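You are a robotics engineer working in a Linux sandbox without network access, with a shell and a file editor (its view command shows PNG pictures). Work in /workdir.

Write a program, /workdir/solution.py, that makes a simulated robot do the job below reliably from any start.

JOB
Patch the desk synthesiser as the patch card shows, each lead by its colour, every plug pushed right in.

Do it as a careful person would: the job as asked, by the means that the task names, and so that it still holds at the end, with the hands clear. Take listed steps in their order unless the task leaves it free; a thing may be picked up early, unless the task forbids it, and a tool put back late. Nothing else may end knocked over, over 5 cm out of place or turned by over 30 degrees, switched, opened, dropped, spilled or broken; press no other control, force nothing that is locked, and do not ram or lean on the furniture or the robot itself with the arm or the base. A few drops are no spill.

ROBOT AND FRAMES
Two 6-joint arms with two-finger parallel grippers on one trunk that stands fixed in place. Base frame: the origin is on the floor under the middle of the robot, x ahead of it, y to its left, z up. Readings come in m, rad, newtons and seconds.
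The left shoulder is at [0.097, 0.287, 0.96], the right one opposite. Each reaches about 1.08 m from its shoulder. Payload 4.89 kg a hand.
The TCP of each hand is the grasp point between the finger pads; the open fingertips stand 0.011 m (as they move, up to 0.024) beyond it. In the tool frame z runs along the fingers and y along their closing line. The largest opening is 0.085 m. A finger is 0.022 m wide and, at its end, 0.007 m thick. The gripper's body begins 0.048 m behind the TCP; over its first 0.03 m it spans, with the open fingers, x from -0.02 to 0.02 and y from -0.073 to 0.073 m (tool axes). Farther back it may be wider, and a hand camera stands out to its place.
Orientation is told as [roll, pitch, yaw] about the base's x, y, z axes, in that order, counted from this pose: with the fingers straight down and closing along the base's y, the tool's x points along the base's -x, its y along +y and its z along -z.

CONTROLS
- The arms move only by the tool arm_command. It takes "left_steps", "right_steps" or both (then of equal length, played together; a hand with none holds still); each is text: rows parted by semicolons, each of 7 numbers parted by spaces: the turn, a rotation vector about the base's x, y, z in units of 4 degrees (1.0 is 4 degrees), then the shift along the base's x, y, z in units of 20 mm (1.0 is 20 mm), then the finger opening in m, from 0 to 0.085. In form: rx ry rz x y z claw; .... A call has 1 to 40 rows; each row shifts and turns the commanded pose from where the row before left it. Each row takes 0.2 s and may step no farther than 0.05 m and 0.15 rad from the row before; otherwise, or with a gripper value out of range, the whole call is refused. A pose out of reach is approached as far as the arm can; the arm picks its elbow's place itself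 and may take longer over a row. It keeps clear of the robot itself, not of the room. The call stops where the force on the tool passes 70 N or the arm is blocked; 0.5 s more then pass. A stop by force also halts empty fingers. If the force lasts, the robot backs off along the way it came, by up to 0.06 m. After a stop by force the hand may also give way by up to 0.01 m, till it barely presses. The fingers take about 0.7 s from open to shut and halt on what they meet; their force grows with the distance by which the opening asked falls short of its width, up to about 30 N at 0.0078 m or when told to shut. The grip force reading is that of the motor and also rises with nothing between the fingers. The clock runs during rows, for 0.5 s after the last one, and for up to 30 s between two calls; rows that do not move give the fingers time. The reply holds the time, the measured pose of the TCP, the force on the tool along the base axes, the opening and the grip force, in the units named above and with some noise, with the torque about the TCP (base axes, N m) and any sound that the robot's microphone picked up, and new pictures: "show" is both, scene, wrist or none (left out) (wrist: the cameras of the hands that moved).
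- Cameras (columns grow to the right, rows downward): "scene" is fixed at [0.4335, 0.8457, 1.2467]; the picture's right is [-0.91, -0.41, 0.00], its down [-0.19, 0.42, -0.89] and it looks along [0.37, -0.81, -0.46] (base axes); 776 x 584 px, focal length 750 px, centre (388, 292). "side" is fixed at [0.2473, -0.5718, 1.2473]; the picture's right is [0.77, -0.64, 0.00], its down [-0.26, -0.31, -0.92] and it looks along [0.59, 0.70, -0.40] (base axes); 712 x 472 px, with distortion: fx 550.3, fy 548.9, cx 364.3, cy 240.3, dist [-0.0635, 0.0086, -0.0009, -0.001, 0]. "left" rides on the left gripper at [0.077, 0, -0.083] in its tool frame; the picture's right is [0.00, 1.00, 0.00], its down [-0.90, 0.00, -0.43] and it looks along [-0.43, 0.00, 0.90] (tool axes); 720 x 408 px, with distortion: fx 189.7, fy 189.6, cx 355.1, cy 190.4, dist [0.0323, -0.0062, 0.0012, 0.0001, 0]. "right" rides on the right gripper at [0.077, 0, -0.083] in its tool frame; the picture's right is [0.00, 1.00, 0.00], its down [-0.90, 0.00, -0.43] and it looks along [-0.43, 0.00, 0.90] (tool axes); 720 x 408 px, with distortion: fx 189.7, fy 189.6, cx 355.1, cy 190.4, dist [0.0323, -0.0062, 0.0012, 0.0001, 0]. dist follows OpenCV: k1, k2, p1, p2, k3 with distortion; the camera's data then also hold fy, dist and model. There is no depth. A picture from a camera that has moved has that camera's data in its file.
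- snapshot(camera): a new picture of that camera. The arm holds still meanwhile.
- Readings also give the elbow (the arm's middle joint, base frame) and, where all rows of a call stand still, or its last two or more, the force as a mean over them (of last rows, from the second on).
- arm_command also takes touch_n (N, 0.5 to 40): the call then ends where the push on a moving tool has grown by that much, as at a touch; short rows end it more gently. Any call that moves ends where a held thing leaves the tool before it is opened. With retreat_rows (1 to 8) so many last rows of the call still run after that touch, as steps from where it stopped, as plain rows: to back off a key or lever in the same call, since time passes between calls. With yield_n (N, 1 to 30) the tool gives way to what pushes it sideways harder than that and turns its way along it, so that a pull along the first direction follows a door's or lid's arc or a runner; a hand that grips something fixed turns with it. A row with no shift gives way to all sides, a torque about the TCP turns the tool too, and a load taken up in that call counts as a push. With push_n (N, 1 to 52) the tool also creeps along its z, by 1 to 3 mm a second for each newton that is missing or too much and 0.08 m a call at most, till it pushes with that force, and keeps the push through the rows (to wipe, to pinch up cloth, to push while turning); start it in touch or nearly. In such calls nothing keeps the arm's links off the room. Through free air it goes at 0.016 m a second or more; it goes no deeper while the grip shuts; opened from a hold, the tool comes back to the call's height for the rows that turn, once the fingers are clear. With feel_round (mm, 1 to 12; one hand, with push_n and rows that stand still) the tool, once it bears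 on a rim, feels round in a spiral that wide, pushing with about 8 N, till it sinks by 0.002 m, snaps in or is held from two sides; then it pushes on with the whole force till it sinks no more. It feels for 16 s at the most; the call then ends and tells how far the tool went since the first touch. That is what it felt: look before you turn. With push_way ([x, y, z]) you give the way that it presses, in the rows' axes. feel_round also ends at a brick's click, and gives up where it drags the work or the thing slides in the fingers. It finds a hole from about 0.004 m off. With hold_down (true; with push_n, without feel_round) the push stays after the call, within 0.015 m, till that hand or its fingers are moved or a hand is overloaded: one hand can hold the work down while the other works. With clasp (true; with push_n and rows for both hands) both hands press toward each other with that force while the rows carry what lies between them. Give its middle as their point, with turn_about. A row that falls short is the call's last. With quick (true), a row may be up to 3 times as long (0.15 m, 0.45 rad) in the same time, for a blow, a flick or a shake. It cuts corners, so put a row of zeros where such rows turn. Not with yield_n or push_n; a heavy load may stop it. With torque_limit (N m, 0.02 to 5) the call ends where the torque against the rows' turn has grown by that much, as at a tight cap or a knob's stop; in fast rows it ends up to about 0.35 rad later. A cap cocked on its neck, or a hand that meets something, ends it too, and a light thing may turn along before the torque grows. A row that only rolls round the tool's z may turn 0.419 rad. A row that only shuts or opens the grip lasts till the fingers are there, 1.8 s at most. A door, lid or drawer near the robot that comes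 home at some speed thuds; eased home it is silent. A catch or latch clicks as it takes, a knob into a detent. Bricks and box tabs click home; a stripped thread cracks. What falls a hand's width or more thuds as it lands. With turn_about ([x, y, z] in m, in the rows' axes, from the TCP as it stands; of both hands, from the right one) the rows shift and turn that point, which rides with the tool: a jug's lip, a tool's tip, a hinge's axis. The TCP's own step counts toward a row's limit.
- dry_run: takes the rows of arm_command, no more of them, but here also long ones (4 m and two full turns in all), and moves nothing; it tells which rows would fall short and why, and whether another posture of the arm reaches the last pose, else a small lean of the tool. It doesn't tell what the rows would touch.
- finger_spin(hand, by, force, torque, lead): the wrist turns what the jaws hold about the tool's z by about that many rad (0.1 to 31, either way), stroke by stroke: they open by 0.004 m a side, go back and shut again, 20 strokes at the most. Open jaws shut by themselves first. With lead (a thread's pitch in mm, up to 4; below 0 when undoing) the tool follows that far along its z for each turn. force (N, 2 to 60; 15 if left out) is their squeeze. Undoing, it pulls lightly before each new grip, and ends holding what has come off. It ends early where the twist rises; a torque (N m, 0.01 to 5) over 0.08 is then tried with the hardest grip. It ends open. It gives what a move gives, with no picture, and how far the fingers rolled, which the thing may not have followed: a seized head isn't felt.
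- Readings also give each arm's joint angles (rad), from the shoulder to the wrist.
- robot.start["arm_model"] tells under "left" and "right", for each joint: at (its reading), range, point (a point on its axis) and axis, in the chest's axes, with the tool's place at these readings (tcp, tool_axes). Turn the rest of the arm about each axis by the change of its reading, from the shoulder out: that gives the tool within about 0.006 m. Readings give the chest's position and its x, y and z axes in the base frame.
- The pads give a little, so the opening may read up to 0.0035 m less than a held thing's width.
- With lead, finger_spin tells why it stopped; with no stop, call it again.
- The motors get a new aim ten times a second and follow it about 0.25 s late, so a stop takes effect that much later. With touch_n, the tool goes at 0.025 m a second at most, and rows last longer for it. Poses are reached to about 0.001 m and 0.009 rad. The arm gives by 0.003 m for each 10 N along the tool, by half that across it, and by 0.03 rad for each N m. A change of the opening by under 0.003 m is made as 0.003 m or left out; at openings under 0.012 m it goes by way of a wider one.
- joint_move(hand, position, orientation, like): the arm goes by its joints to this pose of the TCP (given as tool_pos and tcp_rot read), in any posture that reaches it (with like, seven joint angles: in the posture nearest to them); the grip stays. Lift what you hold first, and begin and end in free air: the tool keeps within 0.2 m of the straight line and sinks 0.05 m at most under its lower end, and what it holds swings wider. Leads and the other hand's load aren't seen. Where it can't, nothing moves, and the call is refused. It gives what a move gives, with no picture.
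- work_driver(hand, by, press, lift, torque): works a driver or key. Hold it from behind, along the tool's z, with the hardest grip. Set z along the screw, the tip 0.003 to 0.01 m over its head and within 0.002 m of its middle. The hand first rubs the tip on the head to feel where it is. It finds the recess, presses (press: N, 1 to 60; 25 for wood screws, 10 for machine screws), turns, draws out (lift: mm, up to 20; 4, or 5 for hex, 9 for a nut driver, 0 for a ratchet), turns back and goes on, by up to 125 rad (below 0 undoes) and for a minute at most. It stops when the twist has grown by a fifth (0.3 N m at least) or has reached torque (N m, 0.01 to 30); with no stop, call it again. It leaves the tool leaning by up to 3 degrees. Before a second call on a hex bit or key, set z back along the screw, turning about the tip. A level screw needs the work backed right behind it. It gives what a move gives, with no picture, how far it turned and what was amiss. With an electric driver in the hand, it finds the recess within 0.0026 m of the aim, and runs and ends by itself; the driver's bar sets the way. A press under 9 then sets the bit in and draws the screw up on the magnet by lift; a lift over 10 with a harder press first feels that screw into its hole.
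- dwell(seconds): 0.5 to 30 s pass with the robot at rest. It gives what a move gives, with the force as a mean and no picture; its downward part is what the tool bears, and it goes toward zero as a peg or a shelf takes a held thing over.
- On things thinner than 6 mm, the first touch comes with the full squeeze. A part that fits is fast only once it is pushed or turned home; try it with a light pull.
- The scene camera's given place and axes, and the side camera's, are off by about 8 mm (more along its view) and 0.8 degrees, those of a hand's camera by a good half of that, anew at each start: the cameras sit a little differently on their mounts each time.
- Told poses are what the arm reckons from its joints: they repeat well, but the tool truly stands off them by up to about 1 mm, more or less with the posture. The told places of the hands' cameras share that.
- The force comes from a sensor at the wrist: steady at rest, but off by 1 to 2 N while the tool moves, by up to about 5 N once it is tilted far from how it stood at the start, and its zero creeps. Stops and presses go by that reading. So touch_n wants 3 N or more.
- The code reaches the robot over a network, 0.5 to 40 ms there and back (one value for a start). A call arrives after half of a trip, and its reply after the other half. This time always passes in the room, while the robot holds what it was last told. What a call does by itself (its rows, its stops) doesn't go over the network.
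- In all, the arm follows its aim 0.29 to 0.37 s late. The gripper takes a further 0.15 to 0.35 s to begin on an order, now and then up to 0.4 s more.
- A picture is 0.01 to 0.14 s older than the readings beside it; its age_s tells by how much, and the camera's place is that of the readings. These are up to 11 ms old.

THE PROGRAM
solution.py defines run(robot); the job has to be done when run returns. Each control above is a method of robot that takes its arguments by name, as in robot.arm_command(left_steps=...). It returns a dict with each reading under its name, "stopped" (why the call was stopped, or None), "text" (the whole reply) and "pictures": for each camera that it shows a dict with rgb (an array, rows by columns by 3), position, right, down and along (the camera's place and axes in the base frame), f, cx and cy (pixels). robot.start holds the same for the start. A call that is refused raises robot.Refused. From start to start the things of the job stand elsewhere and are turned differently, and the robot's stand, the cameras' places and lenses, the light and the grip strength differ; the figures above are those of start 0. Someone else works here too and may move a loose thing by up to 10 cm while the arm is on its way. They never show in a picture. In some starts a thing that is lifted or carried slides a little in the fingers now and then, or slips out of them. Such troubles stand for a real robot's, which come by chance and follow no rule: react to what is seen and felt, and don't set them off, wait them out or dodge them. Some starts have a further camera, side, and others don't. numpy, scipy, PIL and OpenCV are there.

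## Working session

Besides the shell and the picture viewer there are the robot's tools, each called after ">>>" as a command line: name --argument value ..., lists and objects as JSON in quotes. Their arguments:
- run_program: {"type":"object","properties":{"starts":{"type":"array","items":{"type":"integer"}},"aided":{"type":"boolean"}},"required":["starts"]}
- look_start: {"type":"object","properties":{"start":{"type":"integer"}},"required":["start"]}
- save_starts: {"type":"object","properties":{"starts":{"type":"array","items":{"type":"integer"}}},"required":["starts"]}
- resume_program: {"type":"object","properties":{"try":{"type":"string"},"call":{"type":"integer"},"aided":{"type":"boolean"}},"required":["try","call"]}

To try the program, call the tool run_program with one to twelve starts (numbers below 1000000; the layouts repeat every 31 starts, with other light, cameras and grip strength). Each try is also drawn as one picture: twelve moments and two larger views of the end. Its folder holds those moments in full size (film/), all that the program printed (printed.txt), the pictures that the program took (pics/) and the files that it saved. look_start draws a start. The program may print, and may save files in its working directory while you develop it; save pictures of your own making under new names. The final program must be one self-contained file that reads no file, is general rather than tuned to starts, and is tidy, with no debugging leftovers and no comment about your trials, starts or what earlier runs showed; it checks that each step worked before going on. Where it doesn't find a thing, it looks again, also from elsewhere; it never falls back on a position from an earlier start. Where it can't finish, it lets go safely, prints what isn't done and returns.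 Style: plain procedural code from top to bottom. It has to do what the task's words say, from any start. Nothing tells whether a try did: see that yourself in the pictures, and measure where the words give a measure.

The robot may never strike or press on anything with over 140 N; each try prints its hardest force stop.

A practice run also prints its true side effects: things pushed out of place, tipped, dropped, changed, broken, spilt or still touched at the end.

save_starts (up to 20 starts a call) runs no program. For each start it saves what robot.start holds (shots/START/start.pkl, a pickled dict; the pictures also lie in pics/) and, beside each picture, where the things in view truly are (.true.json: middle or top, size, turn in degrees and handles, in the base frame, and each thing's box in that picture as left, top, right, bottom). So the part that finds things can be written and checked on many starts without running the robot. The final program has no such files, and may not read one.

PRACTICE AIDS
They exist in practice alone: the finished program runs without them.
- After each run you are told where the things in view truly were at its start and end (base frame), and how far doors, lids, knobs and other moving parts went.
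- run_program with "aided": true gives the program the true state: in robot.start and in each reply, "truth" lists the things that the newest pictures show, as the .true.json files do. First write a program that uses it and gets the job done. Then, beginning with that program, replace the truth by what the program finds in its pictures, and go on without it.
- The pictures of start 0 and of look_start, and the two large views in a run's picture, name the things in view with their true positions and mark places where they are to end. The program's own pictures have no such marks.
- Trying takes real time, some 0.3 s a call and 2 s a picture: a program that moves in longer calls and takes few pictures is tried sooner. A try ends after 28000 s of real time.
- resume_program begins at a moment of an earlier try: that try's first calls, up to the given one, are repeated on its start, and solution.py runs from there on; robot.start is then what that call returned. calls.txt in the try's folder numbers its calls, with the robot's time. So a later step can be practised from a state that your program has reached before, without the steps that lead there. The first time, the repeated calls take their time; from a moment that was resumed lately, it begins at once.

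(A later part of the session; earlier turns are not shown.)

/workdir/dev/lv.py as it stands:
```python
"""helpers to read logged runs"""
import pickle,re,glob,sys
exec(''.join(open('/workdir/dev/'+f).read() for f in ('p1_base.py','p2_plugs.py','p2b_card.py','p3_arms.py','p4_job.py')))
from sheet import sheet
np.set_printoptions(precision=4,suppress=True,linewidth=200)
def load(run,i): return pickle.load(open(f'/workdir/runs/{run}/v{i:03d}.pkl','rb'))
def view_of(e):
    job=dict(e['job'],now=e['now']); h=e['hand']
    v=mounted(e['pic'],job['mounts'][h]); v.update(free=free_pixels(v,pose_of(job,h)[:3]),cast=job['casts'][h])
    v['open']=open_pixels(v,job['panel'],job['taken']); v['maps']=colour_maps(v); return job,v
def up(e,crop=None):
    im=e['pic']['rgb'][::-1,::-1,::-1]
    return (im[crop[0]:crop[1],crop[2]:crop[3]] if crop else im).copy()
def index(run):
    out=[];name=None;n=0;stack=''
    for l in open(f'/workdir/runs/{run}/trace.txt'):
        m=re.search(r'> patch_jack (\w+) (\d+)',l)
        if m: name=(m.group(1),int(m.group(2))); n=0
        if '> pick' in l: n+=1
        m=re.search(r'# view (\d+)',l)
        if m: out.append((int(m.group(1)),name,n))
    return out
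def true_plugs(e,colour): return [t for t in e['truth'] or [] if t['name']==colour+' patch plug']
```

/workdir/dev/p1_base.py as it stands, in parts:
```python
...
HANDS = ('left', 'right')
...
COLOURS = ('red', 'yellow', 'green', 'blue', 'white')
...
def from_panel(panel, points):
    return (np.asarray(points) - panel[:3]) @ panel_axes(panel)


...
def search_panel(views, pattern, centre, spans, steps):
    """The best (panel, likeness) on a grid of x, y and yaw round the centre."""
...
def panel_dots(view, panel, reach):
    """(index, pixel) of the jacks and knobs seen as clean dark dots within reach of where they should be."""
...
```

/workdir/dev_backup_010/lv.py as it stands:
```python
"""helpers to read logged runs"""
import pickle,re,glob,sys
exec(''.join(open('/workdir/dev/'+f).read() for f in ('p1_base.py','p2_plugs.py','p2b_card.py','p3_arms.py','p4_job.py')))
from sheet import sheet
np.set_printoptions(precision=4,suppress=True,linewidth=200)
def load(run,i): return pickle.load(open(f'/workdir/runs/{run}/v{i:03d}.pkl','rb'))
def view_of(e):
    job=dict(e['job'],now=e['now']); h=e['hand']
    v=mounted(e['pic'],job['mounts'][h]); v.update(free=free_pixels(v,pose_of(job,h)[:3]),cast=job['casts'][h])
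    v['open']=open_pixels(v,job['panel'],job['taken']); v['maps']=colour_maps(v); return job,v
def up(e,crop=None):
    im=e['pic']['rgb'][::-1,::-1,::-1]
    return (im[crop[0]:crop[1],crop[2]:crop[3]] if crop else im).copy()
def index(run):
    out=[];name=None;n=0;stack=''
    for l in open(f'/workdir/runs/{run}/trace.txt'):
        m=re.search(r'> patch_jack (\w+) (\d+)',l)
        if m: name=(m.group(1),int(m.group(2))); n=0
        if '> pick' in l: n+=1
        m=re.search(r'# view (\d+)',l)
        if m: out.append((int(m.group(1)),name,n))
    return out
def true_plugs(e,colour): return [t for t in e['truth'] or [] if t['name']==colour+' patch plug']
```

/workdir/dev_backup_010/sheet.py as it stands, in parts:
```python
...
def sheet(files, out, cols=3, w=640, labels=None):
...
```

View /workdir/runs/013_start79/film.png

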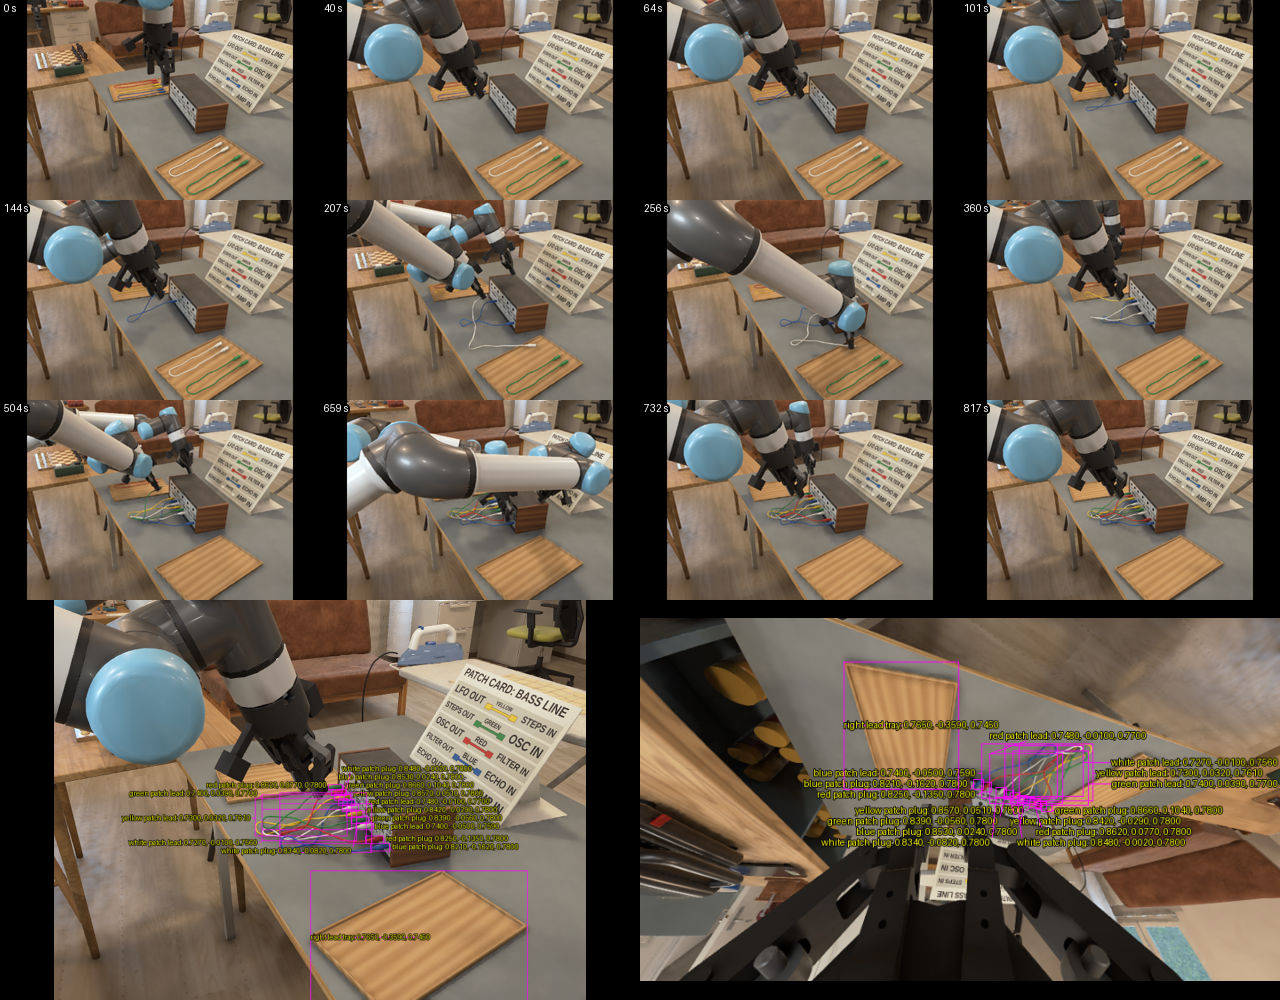

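```bash
cd /workdir/dev && grep -n "check_jacks" -A3 ../runs/013_start79/trace.txt | grep -E "check_jacks|view" | sed -n 28,52p; echo; grep -n "update_panel None" -B8 ../runs/013_start75/trace.txt ../runs/013_start90/trace.txt ../runs/013_start65/trace.txt| grep -E "view|None|> " | cut -c1-170; cat sheet.py
```

```text
462-    > overview [0.8744 -0.4016 0.7506] 0.0000 call 251 t 470.1 real 1044
512:    > check_jacks right call 280 t 531.9 real 1220
514-         # view 62
516:    < check_jacks None
519-    > overview [0.9007 0.3381 0.7506] -0.0000 call 281 t 531.9 real 1222
595:    > check_jacks left call 325 t 615.3 real 1418
597-         # view 70
599:    < check_jacks None
602-    > overview [0.9008 0.3890 0.7456] -0.0000 call 326 t 615.3 real 1420
653:    > check_jacks left call 356 t 675.0 real 1608
655-         # view 76
657:    < check_jacks None
659:  > check_jacks left call 358 t 677.9 real 1613
661-       # view 77
662-       # view 78
665:  < check_jacks None
666:  > check_jacks right call 365 t 687.5 real 1626
668-       # view 80
670:  < check_jacks None
672-    > overview [0.8178 0.1126 0.7801] -0.0000 call 366 t 687.5 real 1627
673-       # view 81
794:  > check_jacks left call 410 t 743.3 real 1715
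796-       # view 102
797-       # view 103
800:  < check_jacks None

../runs/013_start75/trace.txt-648-    > plug_in left red 9 {reach:0.0300, rise:-0.0005, lean:0.2150} call 347 t 685.6 real 1522
../runs/013_start75/trace.txt-649-      > carry left [0.7544 -0.0706 0.8701 -0.0713 0.5500 0.0000] 0.0750 call 347 t 685.6 real 1522
../runs/013_start75/trace.txt-650-      < carry None
../runs/013_start75/trace.txt-651-      > update_panel left call 348 t 692.6 real 1550
../runs/013_start75/trace.txt-652-         # view 75
../runs/013_start75/trace.txt-653-         # view 76
../runs/013_start75/trace.txt-654-         # view 77
../runs/013_start75/trace.txt:655:      < update_panel None
../runs/013_start90/trace.txt-691-    < check_jacks None
../runs/013_start90/trace.txt-692-  < patch_jack None
../runs/013_start90/trace.txt-693-  > check_jacks left call 374 t 726.0 real 1686
../runs/013_start90/trace.txt-694-    > update_panel left call 374 t 726.0 real 1686
../runs/013_start90/trace.txt-695-       # view 81
../runs/013_start90/trace.txt-696-       # view 82
../runs/013_start90/trace.txt-697-       # view 83
../runs/013_start90/trace.txt:698:    < update_panel None
../runs/013_start65/trace.txt-655-    < check_jacks None
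../runs/013_start65/trace.txt-656-  < patch_jack None
../runs/013_start65/trace.txt-657-  > check_jacks left call 356 t 684.4 real 1601
../runs/013_start65/trace.txt-658-    > update_panel left call 356 t 684.4 real 1601
../runs/013_start65/trace.txt-659-       # view 77
../runs/013_start65/trace.txt-660-       # view 78
../runs/013_start65/trace.txt-661-       # view 79
../runs/013_start65/trace.txt:662:    < update_panel None
import sys, cv2, numpy as np
def sheet(files, out, cols=3, w=640, labels=None):
    ims=[]
    for i,f in enumerate(files):
        im=cv2.imread(f) if isinstance(f,str) else f
        if im is None: im=np.zeros((100,100,3),np.uint8)
        im=cv2.resize(im,(w,int(im.shape[0]*w/im.shape[1])),interpolation=cv2.INTER_AREA if w<im.shape[1] else cv2.INTER_CUBIC)
        if labels: cv2.putText(im,str(labels[i]),(5,22),0,0.7,(0,255,0),2)
        ims.append(im)
    h=max(i.shape[0] for i in ims)
    rows=(len(ims)+cols-1)//cols
    S=np.zeros((rows*h,cols*w,3),np.uint8)
    for k,im in enumerate(ims):
        S[(k//cols)*h:(k//cols)*h+im.shape[0],(k%cols)*w:(k%cols+1)*w]=im
    cv2.imwrite(out,S)
```

```bash
cd /workdir/dev && cat > k1.py <<'E'
exec(open("lv.py").read())
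L=[('013_start79',i) for i in (76,77,78,79,80)]+[('013_start75',i) for i in (75,76,77)]+[('013_start90',i) for i in (81,82,83)]+[('013_start65',i) for i in (77,)]
ims=[];lab=[]
for run,i in L:
    e=load(run,i); job,v=view_of(e); p0=job['panel']
    sparse=(job['front'][0][::3],job['front'][1][::3])
    found=[]
    for rough in (p0, search_panel([v], sparse, p0, (0.126, 0.126, 0.48), (0.007, 0.007, 0.06))[0]):
        for step in (0.003, 0.001):
            rough, likeness = search_panel([v], job['front'], rough, np.array([3, 3, 24]) * step, np.array([1, 1, 8]) * step)
        found.append((likeness, rough))
    lk,rough=max(found,key=lambda e:e[0])
    d=panel_dots(v,rough,0.003)
    print(run,i,e['hand'],'%.2f %.2f'%(found[0][0],found[1][0]),(rough-p0)*1000,[k for k,_ in d],sorted(job['taken']))
    im=e['pic']['rgb'][...,::-1].copy()
    ims.append(im[::-1,::-1][120:408,160:560].copy()); lab.append(f'{run[-2:]} {i}')
sheet(ims,'/workdir/view/k1.png',cols=3,w=600,labels=lab)
E
python3 k1.py
```

```text
013_start79 76 left 0.78 0.78 [-1. -1.  0.  8.] [8, 11, 12, 13, 16] [0, 1, 2, 3, 4, 5, 6, 7, 9, 10]
013_start79 77 left 0.75 0.75 [ 1. -1.  0.  0.] [8, 14, 15, 16] [0, 1, 2, 3, 4, 5, 6, 7, 9, 10]
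013_start79 78 left 0.77 0.77 [1. 0. 0. 0.] [8, 14, 15, 16] [0, 1, 2, 3, 4, 5, 6, 7, 9, 10]
013_start79 79 left 0.78 0.78 [ 2. -1.  0.  4.] [0, 8, 12, 14, 15, 16] [0, 1, 2, 3, 4, 5, 6, 7, 9, 10]
013_start79 80 right 0.77 0.77 [0. 0. 0. 0.] [8, 11, 12, 13, 14, 15] [1, 2, 3, 4, 5, 6, 7, 9, 10]
013_start75 75 left 0.79 0.79 [ 0. -1.  0.  0.] [8, 9, 15, 16] [0, 1, 2, 3, 4, 5, 6, 7, 10]
013_start75 76 left 0.79 0.79 [1. 0. 0. 0.] [8, 9, 11, 16] [0, 1, 2, 3, 4, 5, 6, 7, 10]
013_start75 77 left 0.74 0.74 [  0.   2.   0. -16.] [8, 9, 16] [0, 1, 2, 3, 4, 5, 6, 7, 10]
013_start90 81 left 0.75 0.75 [ 0. -1.  0.  8.] [8, 14, 15, 16] [0, 1, 2, 3, 4, 5, 6, 7, 9, 10]
013_start90 82 left 0.76 0.76 [1. 0. 0. 0.] [8, 14, 15, 16] [0, 1, 2, 3, 4, 5, 6, 7, 9, 10]
013_start90 83 left 0.69 0.60 [-2. -2.  0. 40.] [8, 14, 15, 16] [0, 1, 2, 3, 4, 5, 6, 7, 9, 10]
013_start65 77 left 0.80 0.80 [1. 0. 0. 0.] [8, 14, 15, 16] [0, 1, 2, 3, 4, 5, 6, 7, 9, 10]
```

View /workdir/view/k1.png

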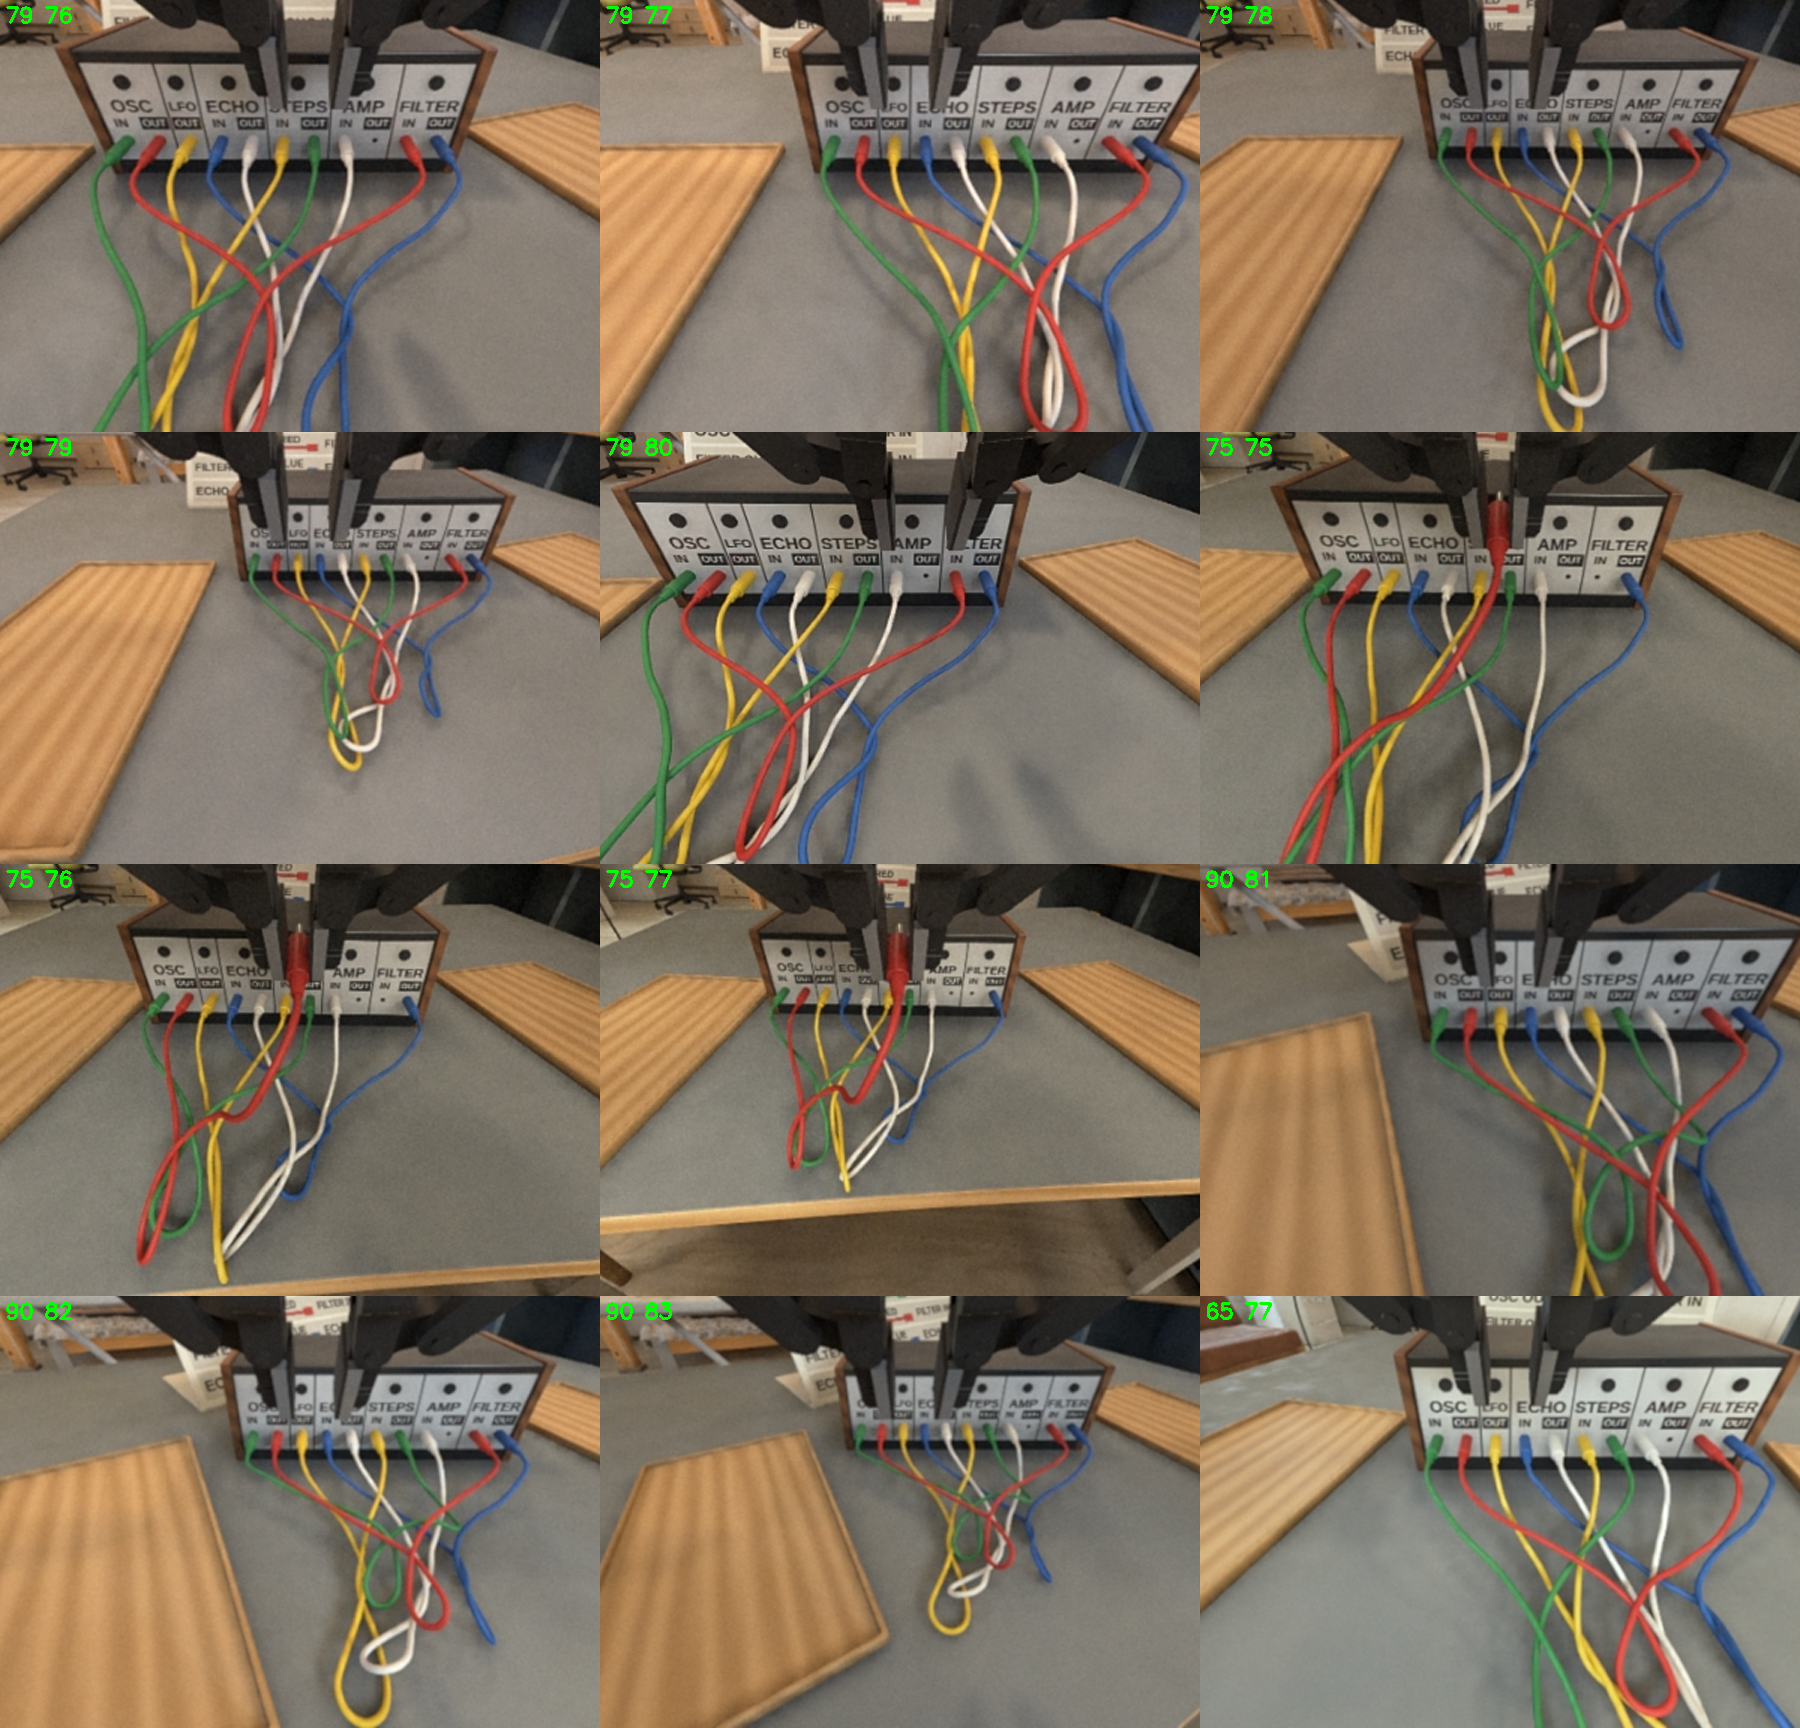

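```bash
cd /workdir/dev && for s in 85 90 65 75 79 91; do echo "== $s"; python3 h3.py 013_start$s | awk 'NR%2==0' | sed -E 's/\[0\.[0-9 .]+\]//; s/array//' | cut -c1-110; done
```

```text
== 85
16 ('blue', 3) l 0.5 20  59 (([ 5.3,  0. , -0.5]), 110, 70)
27 ('blue', 10) r -1.5 55  81 (([ 4.9, -0.3, -1.6]), 106, 70)
33 ('white', 7) r 0.5 127  127 (([ 4.8, -0.5, -0.2]), 110, 71)
39 ('white', 4) r -0.5 142  146 (([ 3.3, -0.1,  0.6]), 106, 70)
45 ('yellow', 2) l 1.5 69  83 (([ 5.4,  0.3, -0.9]), 110, 71)
51 ('yellow', 5) l -0.5 93  84 (([ 5.4,  0.4, -1.9]), 107, 71)
57 ('green', 6) r 0.0 21  65 (([ 4.8,  0.6, -0.9]), 109, 71)
63 ('green', 0) r 0.0 27  65 (([ 4.4,  0. , -0.4]), 109, 71)
71 ('red', 1) l 0.5 34  62 (([ 5.5, -0.2, -0.7]), 110, 70)
77 ('red', 9) l -0.5 32  66 (([ 5.2, -0.9, -0.6]), 109, 71)
== 90
16 ('blue', 3) l 6.0 40  40 (([ 4.7,  0.1, -0.8]), 109, 71)
24 ('blue', 10) l 6.5 49  30 (([ 4.8,  0.3, -1. ]), 109, 71)
30 ('white', 7) r 1.0 106  57 (([ 3.5,  0.1, -0.7]), 110, 70)
36 ('white', 4) r 1.0 119  68 (([ 4.3,  0.3, -0. ]), 107, 71)
42 ('yellow', 2) l 2.0 85  58 (([ 5.8,  0.9, -0.8]), 109, 71)
48 ('yellow', 5) l 2.5 92  55 (([ 5.7,  1.2, -1. ]), 110, 70)
54 ('green', 6) r 4.5 48  22 (([ 5.4, -0.2, -0.8]), 109, 71)
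63 ('green', 0) l 1.0 35  34 (([ 4.5,  0.3, -0.7]), 108, 71)
71 ('red', 1) l 1.0 60  39 (([ 4.6,  0.1, -0.8]), 109, 71)
77 ('red', 9) l 1.5 61  33 (([ 4.5,  0.9, -0.1]), 109, 71)
== 65
16 ('blue', 3) l 2.0 27  68 (([ 5.6, -0.1,  0.2]), 109, 70)
24 ('blue', 10) l 0.5 31  79 (([ 4.8, -0.1,  0.4]), 106, 70)
30 ('white', 7) r 0.5 70  122 (([ 5.1, -0.1, -1.1]), 109, 71)
36 ('white', 4) r 0.5 72  121 (([ 4. ,  0.5, -0.8]), 109, 70)
42 ('yellow', 2) l 2.5 67  94 (([ 6.6, -0. , -0.8]), 110, 70)
48 ('yellow', 5) l 3.0 78  106 (([6.6, 0.3, 0.1]), 109, 70)
54 ('green', 6) r 1.0 16  59 (([ 4.7,  0.9, -0.8]), 109, 71)
60 ('green', 0) r 2.5 16  57 (([ 5. , -0.2,  0.2]), 110, 70)
68 ('red', 1) l 1.0 29  74 (([ 5.3, -0.2, -0.2]), 110, 70)
74 ('red', 9) l 1.5 29  80 (([ 5. , -0.4, -0.7]), 110, 70)
== 75
16 ('blue', 3) l 1.0 42  60 (([ 4.2,  0.5, -0.9]), 110, 70)
24 ('blue', 10) l 1.0 51  51 (([4.7, 0.5, 0.7]), 105, 71)
30 ('white', 7) r 1.5 64  65 (([ 4.7, -0. , -0.3]), 110, 70)
36 ('white', 4) r 0.5 79  79 (([ 4. , -0.2, -0.1]), 107, 70)
42 ('yellow', 2) l 1.0 84  78 (([ 4.7, -0. , -0.9]), 109, 70)
48 ('yellow', 5) l 1.0 87  80 (([ 5.2, -0.2, -1.1]), 109, 71)
54 ('green', 6) r 5.0 39  27 (([ 5.4, -0. , -0.4]), 109, 71)
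60 ('green', 0) r 4.0 16  30 (([ 5.1, -0. , -0.3]), 111, 70)
70 ('red', 1) l 4.0 32  45 (([ 5.3, -0.2, -0.4]), 110, 70)
76 ('red', 9) l -1.5 30  48 (([ 4. , -0.1, -1.4]), 109, 71)
81 ('red', 9) r 0.5 32  28 (([ 4.6, -0.6, -1. ]), 110, 71)
== 79
16 ('blue', 3) l 0.5 23  59 (([ 4.8,  0.1, -0.4]), 109, 70)
24 ('blue', 10) l 0.5 28  62 (([ 5.3,  0.3, -0.3]), 106, 70)
30 ('white', 7) r 0.5 171  96 (([ 3.8, -0.2, -0.6]), 110, 70)
36 ('white', 4) r 1.0 166  97 (([ 4.2, -0.3,  0.2]), 107, 70)
42 ('yellow', 2) l 1.5 71  79 (([ 6.4, -0.5, -1. ]), 110, 70)
48 ('yellow', 5) l 2.0 75  83 (([ 6.8,  0.3, -0.7]), 110, 70)
54 ('green', 6) r 0.5 68  45 (([ 4.6,  0.3, -0.9]), 109, 71)
60 ('green', 0) r 1.5 68  41 (([ 5.6, -0.3, -0.8]), 110, 70)
68 ('red', 1) l 0.5 40  61 (([ 5.6, -0.3, -0.8]), 109, 71)
74 ('red', 9) l -1.0 36  58 (([ 4.6,  0.1, -1. ]), 107, 70)
== 91
16 ('white', 7) r 1.5 77  96 (([ 4.2,  0.4, -0.7]), 110, 71)
24 ('white', 4) r 1.0 82  109 (([ 4.6,  0.2, -0.2]), 108, 71)
30 ('blue', 3) l 0.5 23  52 (([ 4.7,  0. , -1. ]), 110, 70)
38 ('blue', 10) l 1.5 21  49 (([ 4.5,  0. , -0.2]), 111, 71)
44 ('yellow', 2) l 2.0 59  86 (([ 5.6,  0.4, -0.7]), 110, 70)
50 ('yellow', 5) l 1.0 63  76 (([ 5.5, -0.3, -0.5]), 109, 71)
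56 ('green', 6) r 4.5 13  42 (([ 5.9, -0.3,  0.1]), 110, 71)
62 ('green', 0) r 4.0 17  40 (([ 5.3,  0.5, -0.5]), 109, 71)
70 ('red', 1) l 1.0 25  55 (([ 5.5, -0.4, -1. ]), 110, 70)
76 ('red', 9) l 0.5 24  58 (([ 5.2, -0.2, -1.1]), 109, 71)
```

```bash
cd /workdir/dev && cat > k2.py <<'E'
exec(open("lv.py").read())
# how the panel estimate and the trays move through a run
for run in sys.argv[1:]:
    n=len(glob.glob(f'/workdir/runs/{run}/v*.pkl')); last={}; p0=None; out=[]
    for i in range(n):
        e=load(run,i)
        for t in e['truth'] or []:
            if 'plug' in t['name'] or 'lead' in t['name'] and 'tray' not in t['name']: continue
            c=np.array(t.get('centre',t.get('top',[0,0,0])))
            if t['name'] in last and np.linalg.norm(c-last[t['name']])>0.003: out.append((i,t['name'],((c-last[t['name']])*1000).round(0)))
            last[t['name']]=c
        if 'front' in e['job']:
            p=e['job']['panel']
            if p0 is not None and np.linalg.norm((p-p0)[:3])>0.002: out.append((i,'panel',((p-p0)*1000).round(0)))
            p0=p
    print(run,list(last),out)
E
python3 k2.py 013_start85 013_start90 013_start65 013_start75 013_start79 013_start91; cat ../runs/013_start85/printed.txt; ls ../runs/013_start85 | grep -v "^v"
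```

```text
013_start85 ['left lead tray', 'right lead tray', 'desk synthesiser', 'empty can', 'patch card'] []
013_start90 ['left lead tray', 'right lead tray', 'desk synthesiser'] []
013_start65 ['left lead tray', 'desk synthesiser', 'right lead tray'] []
013_start75 ['left lead tray', 'desk synthesiser', 'right lead tray'] []
013_start79 ['right lead tray', 'left lead tray', 'desk synthesiser'] [(71, 'panel', array([ 1., -2.,  0., -4.]))]
013_start91 ['left lead tray', 'right lead tray', 'desk synthesiser'] []
fails 1 real 1687
calls.txt
film
film.png
pics
printed.txt
solution.py
trace.txt
```

```bash
cd /workdir/dev && cat > k3.py <<'E'
exec(open("lv.py").read())
# plugs that moved before their lead was first picked
for run in sys.argv[1:]:
    idx=index(run); first={}; out=[]; touched=set()
    for i,nm,n in idx:
        if nm and n>0: touched.add(nm[0])
        e=load(run,i)
        for c in COLOURS:
            if c in touched: continue
            ps=[np.array(t['centre']) for t in true_plugs(e,c)]
            if len(ps)==2:
                m=np.mean(ps,axis=0)
                if c in first and np.linalg.norm(m-first[c])>0.003: out.append((i,nm,c,((m-first[c])*1000).round(0)))
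                first[c]=m
    print(run,out)
E
python3 k3.py 013_start85 013_start90 013_start65 013_start75 013_start79 013_start91 012_start47 012_start54 010_start0; grep -n "blue 10" -A75 ../runs/013_start85/trace.txt | grep -E "plan_hands|push_home|\. |view" | cut -c1-200 | tail -22
```

```text
013_start85 []
013_start90 []
013_start65 []
013_start75 []
013_start79 []
013_start91 []
012_start47 []
012_start54 []
010_start0 []
209-         . r 5 P [135.3 -22.8   3.1] [25.9 10.5 -0.2] F [-3.2, -0.8, -1.1] w 0.0109 stopped in row 5 (right hand): it sank and bears again, or is held fro 
210-         . r 3 P [135.1 -22.8   2.5] [26.  12.  -0.1] F [-0.9, 2.3, -1.3] w 0.0109  
211-         . r 6 P [135.4 -20.8   2.6] [25.9 11.2  0. ] F [-14.3, -5.6, -0.3] w 0.0109  
212-         . r 5 P [135.4 -15.6   1.9] [25.8 11.1  0. ] F [-16.2, -7.1, 0.8] w 0.0109  ['heard: snap']
213-         . r 2 P [135.4 -15.6   1.7] [25.9 11.6  0. ] F [-5.9, -1.6, -1.5] w 0.0109  
214-      < push_home home
218-         # view 30
223-    > overview [0.8677 -0.2468 0.7504] 0.0000 call 127 t 238.7 real 460
224-       # view 31
225-    < overview <d>
229-       # view 32
236-       . r 3 P [226.  -81.9   0.8] [11.2 12.1  0.1] F [0.8, 0.9, 0.6] w 0.0237  
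238-         . r 18 P [225.2 -82.3 -29.9] [11.7 11.8  0. ] F [-0.3, -0.4, 1.0] w 0.0237 stopped in row 14 (right hand): the force on the tool changed by as mu 
240-       . r 1 P [225.3 -82.1 -28.9] [11.7 11.8 -0.1] F [-0.7, 0.2, 0.1] w 0.0237  
241-       . r 3 P [225.3 -82.1 -28.9] [11.7 11.8 -0.1] F [-0.2, 0.1, 0.2] w 0.0109  
247-         # view 33
249-      > plan_hands right 7 {reach:0.0300, rise:-0.0007, lean:0.2060} call 138 t 258.6 real 494
250-      < plan_hands (0.0000, [0.9442 0.0191 0.8649 -1.1000 0.5000 -0.0000])
252-         . l 14 P [ 20.1 105.2 119.7] [-63.   28.7  -0.1] F [0.6, 0.9, 1.0] w 0.0  
254-           . l 19 P [ 19.7 104.9  85.1] [-62.9  28.6   0.4] F [0.4, 0.1, 1.9] w 0.0 stopped in row 17 (left hand): the force on the tool changed by as muc 
256-         . l 5 P [ 19.6 104.9  85.3] [-62.9  29.4   0.8] F [-3.9, 0.5, 33.1] w 0.0  
259-         # view 34
```

```bash
cd /workdir/dev && for a in "90 green.0" "79 red.9" "85 blue.10"; do set -- $a; echo "== $a"; awk "/> patch_jack $2/{f=1} f&&/> push_home/{g=1} g{print} g&&/< push_home/{exit}" ../runs/013_start$1/trace.txt | cut -c1-260; done
```

```text
== 90 green.0
      > push_home left [0.8877 0.1777 0.7808 -0.4195 0.2130 -0.0000] call 288 t 560.9 real 1241
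         . l 3 P [-135.5  -34.     0.3] [-24.3  12.2   0.1] F [-0.7, 0.7, -0.9] w 0.0109  
         . l 11 P [-135.1  -28.5    0.5] [-24.3  12.2   0. ] F [-1.2, 0.8, -0.1] w 0.0109 stopped in row 8 (left hand): the force on the tool changed by as much 
         . l 5 P [-134.3  -17.     0.9] [-24.2  10.6  -0.6] F [-2.8, 1.9, -1.4] w 0.0109 stopped in row 5 (left hand): it sank and bears again, or is held from ['heard: snap']
         . l 3 P [-134.2  -17.     0.4] [-24.2  12.    0. ] F [-3.3, 2.5, -2.5] w 0.0109  
         . l 1 P [-134.2  -16.9    0.3] [-24.1  12.2   0.1] F [1.2, 1.1, -1.8] w 0.0109  
      < push_home home
== 79 red.9
      > push_home left [0.8068 -0.1322 0.7804 -0.1661 0.2110 -0.0000] call 344 t 652.8 real 1526
         . l 4 P [108.4 -33.6   0.8] [-9.2 11.9  0.2] F [0.0, 0.0, 0.3] w 0.0106  
         . l 11 P [108.  -28.9   0.7] [-9.2 11.9  0.2] F [0.3, -0.1, 0.9] w 0.0106 stopped in row 8 (left hand): the force on the tool changed by as much 
         . l 5 P [108.4 -21.7   1.9] [-9.5 10.5  0.1] F [-2.0, 1.5, 0.3] w 0.0106 stopped in row 5 (left hand): it sank and bears again, or is held from 
         . l 3 P [108.4 -21.5   1.5] [-9.5 12.1 -0.3] F [-0.8, 1.3, -0.4] w 0.0106  
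         . l 6 P [108.3 -18.4   1.2] [-9.4 11.6 -0.2] F [-11.3, 4.5, 1.0] w 0.0106  
         . l 4 P [108.4 -16.4   1.2] [-9.4 11.4 -0.1] F [-14.3, 5.0, -0.2] w 0.0106  ['heard: snap']
         . l 2 P [108.3 -16.3   1.1] [-9.6 11.8 -0.3] F [-4.6, 1.2, -2.1] w 0.0106  
      < push_home home
== 85 blue.10
      > push_home right [0.8728 -0.1429 0.7805 0.4506 0.2090 0.0000] call 114 t 212.8 real 399
         . r 4 P [134.8 -34.1   0.3] [25.8 12.   0.1] F [-0.8, 0.3, 0.0] w 0.0109  
         . r 11 P [135.2 -30.2  -0. ] [25.7 11.5  0.1] F [-3.0, 0.2, 0.6] w 0.0109 stopped in row 8 (right hand): the force on the tool changed by as muc 
         . r 5 P [135.3 -22.8   3.1] [25.9 10.5 -0.2] F [-3.2, -0.8, -1.1] w 0.0109 stopped in row 5 (right hand): it sank and bears again, or is held fro 
         . r 3 P [135.1 -22.8   2.5] [26.  12.  -0.1] F [-0.9, 2.3, -1.3] w 0.0109  
         . r 6 P [135.4 -20.8   2.6] [25.9 11.2  0. ] F [-14.3, -5.6, -0.3] w 0.0109  
         . r 5 P [135.4 -15.6   1.9] [25.8 11.1  0. ] F [-16.2, -7.1, 0.8] w 0.0109  ['heard: snap']
         . r 2 P [135.4 -15.6   1.7] [25.9 11.6  0. ] F [-5.9, -1.6, -1.5] w 0.0109  
      < push_home home
```

```bash
cd /workdir/dev && python3 tr.py 012_start54 | cut -c1-330; grep -n "blocked" -B22 -A6 ../runs/012_start54/trace.txt | cut -c1-230 | head -60
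```

```text
== 012_start54
 o o
white 7 c28 t42 r54: o P(y0.2 l0.21 r0.00 w24) roll0.000 [-21.8:3 -20.2:7 -20.2:3 B -20.0:1 -49.8:0 -49.6:1 -41.7:4x -41.3:21 -41.1:28 -35.9:21S -36.1:7]
white 4 c65 t108 r208: o P(y-0.2 l0.21 r0.00 w24) roll0.000 [-22.5:4 -20.4:10 -20.4:3 B -19.9:1 -50.1:0 -50.6:0 -41.7:5x -41.3:22 -37.8:20S -38.0:9]
green 6 c100 t172 r375: o P(y0.2 l0.21 r0.00 w24) roll0.000 [-22.5:8 -21.9:10 -21.9:4 B -21.9:1 -49.8:1 -49.3:1 -42.7:4x -42.2:21 -41.7:32 -36.4:22S -36.6:7]
green 0 c136 t237 r542: o P(y-0.4 l0.21 r0.00 w24) roll0.000 [-22.9:3x -22.9:3 B -23.3:1 -50.3:1 -50.1:1 -43.1:2x -41.7:17 -41.5:31 -39.1:29 -34.4:23S -34.7:7]
yellow 2 c172 t303 r710: o P(y0.0 l0.21 r0.00 w24) roll-0.00 [-22.7:5 -20.3:15 -15.8:18S -15.7:6]
yellow 5 c202 t364 r871: o P(y0.8 l0.03 r-0.28 w18) LD o P(y0.9 l0.21 r0.00 w24) roll-0.10 [-24.5:7 -21.1:8 -21.2:4 B -19.6:1 -49.1:1 -49.9:1 -43.1:2x -42.6:14 -41.8:27 -41.0:32 -36.2:26S -36.3:11]
red 1 c254 t462 r1096: o P(y0.0 l0.03 r0.28 w18) LD o P(y0.1 l0.21 r0.00 w24) roll-0.10 [-23.3:6 -22.9:7 -22.9:4 B -22.1:1 -49.8:1 -49.5:0 -43.4:1x -43.2:15 -41.0:24 -36.6:21S -36.8:10]
red 9 c305 t556 r1305: o P(y1.0 l0.21 r0.00 w24) roll-0.70 [-27.6:1x -20.6:3F -20.6:3 -20.5:5 B -20.8:2 -49.5:2 -49.9:2 -41.6:3x -41.4:14 -40.5:24 -36.2:22S -36.2:12]
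blue 3 c342 t634 r1496: o o o o o o P(y0.0 l0.21 r0.00 w24) roll-0.00 [-24.0:3x -24.0:7 -24.0:5 B -23.3:0 -50.1:0 -49.8:1 -45.1:0x -42.9:8 -40.9:20 -40.4:26 -36.2:22S -36.3:12]
blue 10 c393 t729 r1678: o P(y0.6 l0.03 r-0.28 w18) LD o P(y0.6 l0.21 r0.00 w24) roll-0.70 STOP<row 3 (left hand): the arm was blocked; the commanded pose> STOP<row 2 (left hand): the arm was blocked (forearm on somethin> [-29.5:1x -18.3:2F -18.7:2 -18.6:14 -18.0:20 -17.7:17 -17.0:4x -16.7:11 -15.7:16 -15.3:2x -15.2:9 -15.2:14 -
again 5 roll0.000 [ B -24.1:1 -49.4:1 -49.8:1 -45.7:1x -41.2:4 -37.9:14 -37.9:17 -37.8:24 -37.8:32 -36.7:35 -36.6:38 -36.4:46 -36.4:11] True
again 10 roll0.000 [ B -24.1:1 -49.9:2 -50.6:1 -37.5:3 -37.4:17 -37.4:24 -37.4:28 -35.0:29 -35.0:34 -32.1:31 -32.1:11] False
756-      < plan_hands (-0.7000, [0.9747 -0.0996 0.8657 1.1000 0.5000 0.0000])
757-      > hold_case right [0.9747 -0.0996 0.8657 1.1000 0.5000 0.0000] call 419 t 778.2 real 1769
758-         . r 14 P [139.5  79.8 119.5] [63.1 28.6  0.1] F [0.5, -0.2, 0.7] w 0.0  
759-        > feel_floor right [0.9747 -0.0996 0.8657 1.1000 0.5000 0.0000] 0.8597 call 420 t 782.8 real 1780
760-           . r 19 P [140.1  80.1  85.2] [63.1 28.6  0.2] F [-0.1, 0.2, 0.9] w 0.0 stopped in row 17 (right hand): the force on the tool changed by as mu 
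761-        < feel_floor 0.8579
762-         . r 5 P [139.9  80.   85. ] [63.2 29.7 -0.4] F [-6.8, 1.0, 33.8] w 0.0  
763-      < hold_case True
764-      > update_panel left call 423 t 789.7 real 1792
765-         # view 81
766-      < update_panel <d>
767-      > held_colour left <d> {reach:0.0300, rise:-0.0000, lean:0.2040} call 424 t 789.7 real 1793
768-      < held_colour blue
769-       # view 82
770-      > push_home left [0.8728 -0.1429 0.7807 0.4474 0.2040 -0.7000] call 426 t 794.2 real 1817
771-         . l 4 P [134.8 -33.1   0. ] [ 25.4  11.8 -40.2] F [-0.5, 0.0, 2.4] w 0.0109  
772-         . l 11 P [135.1 -29.5   0.8] [ 26.   11.6 -39.9] F [-0.4, -1.4, 2.2] w 0.0109 stopped in row 8 (left hand): the force on the tool changed by as much 
773-         . l 5 P [136.9 -18.3   1.6] [ 27.9   8.4 -38.3] F [-1.7, 0.9, 1.1] w 0.0109 stopped in row 5 (left hand): it sank and bears again, or is held from 
774-         . l 3 P [138.2 -18.7   4.2] [ 25.7  11.8 -40.3] F [-0.8, 1.3, 1.2] w 0.0109  
775-         . l 6 P [138.4 -18.6   3.8] [ 25.7  11.1 -40.3] F [-13.6, -2.4, 2.9] w 0.0109  
776-         . l 4 P [139.  -18.    3.5] [ 25.6  10.8 -40.2] F [-19.0, -5.7, 0.2] w 0.0109  
777-         . l 3 P [138.9 -17.7   3.2] [ 25.6  10.5 -40.2] F [-14.1, -8.9, -4.5] w 0.0109  
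778:         . l 3 P [139.8 -17.    3.6] [ 25.4  10.5 -40.2] F [-3.5, 1.2, 0.2] w 0.0109 stopped in row 3 (left hand): the arm was blocked; the commanded pose  
779-         . l 5 P [141.2 -16.7   3.8] [ 25.3  10.2 -40.2] F [-11.2, 0.3, 1.7] w 0.0109  
780-         . l 3 P [141.7 -15.7   4.4] [ 25.1  10.  -40.4] F [-16.4, -0.5, 4.2] w 0.0109  
781:         . l 3 P [141.7 -15.3   4.9] [ 24.9  10.2 -40.5] F [-1.9, 0.8, 1.4] w 0.0109 stopped in row 2 (left hand): the arm was blocked (forearm on somethin 
782-         . l 4 P [142.3 -15.2   4.6] [ 24.9   9.7 -40.4] F [-9.3, -1.8, 2.9] w 0.0109  
783-         . l 3 P [142.4 -15.2   4.6] [ 24.9   9.5 -40.5] F [-13.5, -3.4, 3.5] w 0.0109  
784-         . l 3 P [142.5 -14.7   4.5] [ 24.8   9.5 -40.5] F [-14.3, -4.0, 4.2] w 0.0109  
785-         . l 2 P [142.4 -14.7   4.7] [ 25.    9.5 -40.5] F [-8.5, -4.5, -1.0] w 0.0109  
786-        > push_from_behind left [0.8736 -0.1446 0.7823 0.4474 0.2040 -0.7000] call 441 t 821.0 real 1932
787-           . l 3 P [142.2 -14.6   5.9] [ 25.1  10.1 -40.2] F [-0.8, 1.6, 1.3] w 0.0157  
```

```bash
cd /workdir/dev && cat > k4.py <<'E'
exec(open("lv.py").read())
S=pickle.load(open(sorted(glob.glob('/workdir/shots/*/start.pkl'))[0],'rb'))
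M=S['arm_model']
def chain(hand,q,now):
    m=M[hand]; J=m['joints'] if isinstance(m,dict) and 'joints' in m else m
    R=np.eye(3); t=np.zeros(3); pts=[]
    for j,a in zip(J,q):
        p=R@np.array(j['point'])+t; ax=R@np.array(j['axis'])
        pts.append(p)
        Rj=Rotation.from_rotvec(ax*(a-j['at'])).as_matrix()
        R=Rj@R; t=Rj@(t-p)+p
    pts.append(R@np.array(m['tcp'])+t)
    return np.array(pts)+now['chest position']
if __name__=='__main__':
  print({k:(v if k!='joints' else v) for k,v in M['left'].items()})
  for run,i in [('012_start54',82),('013_start85',78)]:
    e=load(run,i); n=e['now']; print(run,e['tag'])
    for h in HANDS:
        c=chain(h,n[h+'_joint angles'],n); print(h,n[h+'_joint angles'],n[h+'_elbow']); print(np.hstack([c,from_panel(e['job']['panel'],c)]).round(3))
E
python3 k4.py
```

```text
{'at': [-0.26983, 0.23736, 0.0, 1.4186, 1.65667, 1.5708, -0.26948], 'range': [[-2.96706, 2.96706], [-1.65806, 1.95477], [0.0, 0.0], [0.03491, 2.86234], [-1.15192, 4.76475], [-2.96706, 2.96706], [-3.05433, 3.05433]], 'point': [[0.06, 0.42, 0.0], [0.0968, 0.287, 0.0], [0.0968, 0.287, 0.0], [0.1582, 0.4399, 0.4131], [0.5346, 0.544, 0.3797], [0.5685, 0.4216, 0.3797], [0.6649, 0.4483, 0.2798]], 'axis': [[0.0, 0.0, -1.0], [-0.2665, 0.9638, 0.0], [0.0, 0.0, 0.0], [-0.2665, 0.9638, 0.0], [0.2665, -0.9638, 0.0], [0.9638, 0.2665, 0.0007], [-0.0006, -0.0002, 1.0]], 'slides': [False, False, False, False, False, False, False], 'tcp': [0.665, 0.4483, 0.1377], 'tool_axes': [[-1.0, -0.0003, -0.0006], [-0.0003, 1.0, 0.0002], [0.0006, 0.0002, -1.0]]}
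012_start54 patch_jack/plug_inTraceback (most recent call last):
  File "/workdir/dev/k4.py", line 19, in <module>
    c=chain(h,n[h+'_joint angles'],n); print(h,n[h+'_joint angles'],n[h+'_elbow']); print(np.hstack([c,from_panel(e['job']['panel'],c)]).round(3))
  File "/workdir/dev/k4.py", line 8, in chain
    p=R@np.array(j['point'])+t; ax=R@np.array(j['axis'])
                 ~^^^^^^^^^
TypeError: string indices must be integers, not 'str'
```

```bash
cd /workdir/dev && python3 - <<'E'
s=open('k4.py').read()
s=s.replace("m=M[hand]; J=m['joints'] if isinstance(m,dict) and 'joints' in m else m","m=M[hand]; J=[dict(point=p,axis=a,at=q0) for p,a,q0 in zip(m['point'],m['axis'],m['at'])]")
s=s.replace("  print({k:(v if k!='joints' else v) for k,v in M['left'].items()})\n","")
open('k4.py','w').write(s)
E
python3 k4.py
```

```text
012_start54 patch_jack/plug_in
left [0.403, 1.19, 0.0, 0.932, 2.806, 1.3, 1.018] [0.42, 0.2591, 1.118]
[[ 0.059  0.42   0.96  -0.725 -0.52   0.179]
 [ 0.005  0.293  0.96  -0.634 -0.624  0.179]
 [ 0.005  0.293  0.96  -0.634 -0.624  0.179]
 [ 0.419  0.259  1.118 -0.424 -0.265  0.337]
 [ 0.726  0.128  0.913 -0.173 -0.045  0.132]
 [ 0.676  0.011  0.913 -0.089 -0.141  0.132]
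 [ 0.793 -0.068  0.901  0.033 -0.069  0.121]
 [ 0.858 -0.137  0.795  0.123 -0.041  0.015]]
right [0.082, 1.148, 0.0, 0.602, 2.047, 1.14, -0.956] [0.446, -0.3808, 1.134]
[[ 0.059 -0.42   0.96   0.033 -0.884  0.179]
 [ 0.047 -0.282  0.96  -0.096 -0.835  0.179]
 [ 0.047 -0.282  0.96  -0.096 -0.835  0.179]
 [ 0.444 -0.381  1.134  0.165 -0.519  0.354]
 [ 0.829 -0.35   1.064  0.302 -0.159  0.284]
 [ 0.818 -0.223  1.065  0.184 -0.114  0.284]
 [ 0.937 -0.171  1.007  0.188  0.015  0.226]
 [ 0.97  -0.109  0.883  0.146  0.072  0.103]]
013_start85 patch_jack/plug_in/update_panel
left [0.592, 0.895, 0.0, 1.101, 2.299, 2.035, 0.962] [0.3311, 0.2291, 1.2259]
[[ 0.059  0.42   0.96  -0.727 -0.517  0.18 ]
 [-0.018  0.306  0.96  -0.657 -0.636  0.18 ]
 [-0.018  0.306  0.96  -0.657 -0.636  0.18 ]
 [ 0.33   0.229  1.226 -0.437 -0.356  0.446]
 [ 0.626  0.03   1.064 -0.128 -0.176  0.284]
 [ 0.556 -0.075  1.064 -0.064 -0.286  0.284]
 [ 0.682 -0.106  1.009  0.019 -0.186  0.229]
 [ 0.749 -0.075  0.887  0.019 -0.112  0.107]]
right [0.084, 1.148, 0.0, 0.606, 2.049, 1.145, -0.953] [0.4459, -0.3801, 1.1349]
[[ 0.059 -0.42   0.96   0.03  -0.883  0.18 ]
 [ 0.047 -0.282  0.96  -0.099 -0.834  0.18 ]
 [ 0.047 -0.282  0.96  -0.099 -0.834  0.18 ]
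 [ 0.445 -0.38   1.134  0.162 -0.519  0.354]
 [ 0.829 -0.348  1.063  0.3   -0.159  0.283]
 [ 0.818 -0.221  1.063  0.181 -0.113  0.283]
 [ 0.936 -0.17   1.005  0.187  0.015  0.225]
 [ 0.969 -0.108  0.881  0.145  0.072  0.101]]
```

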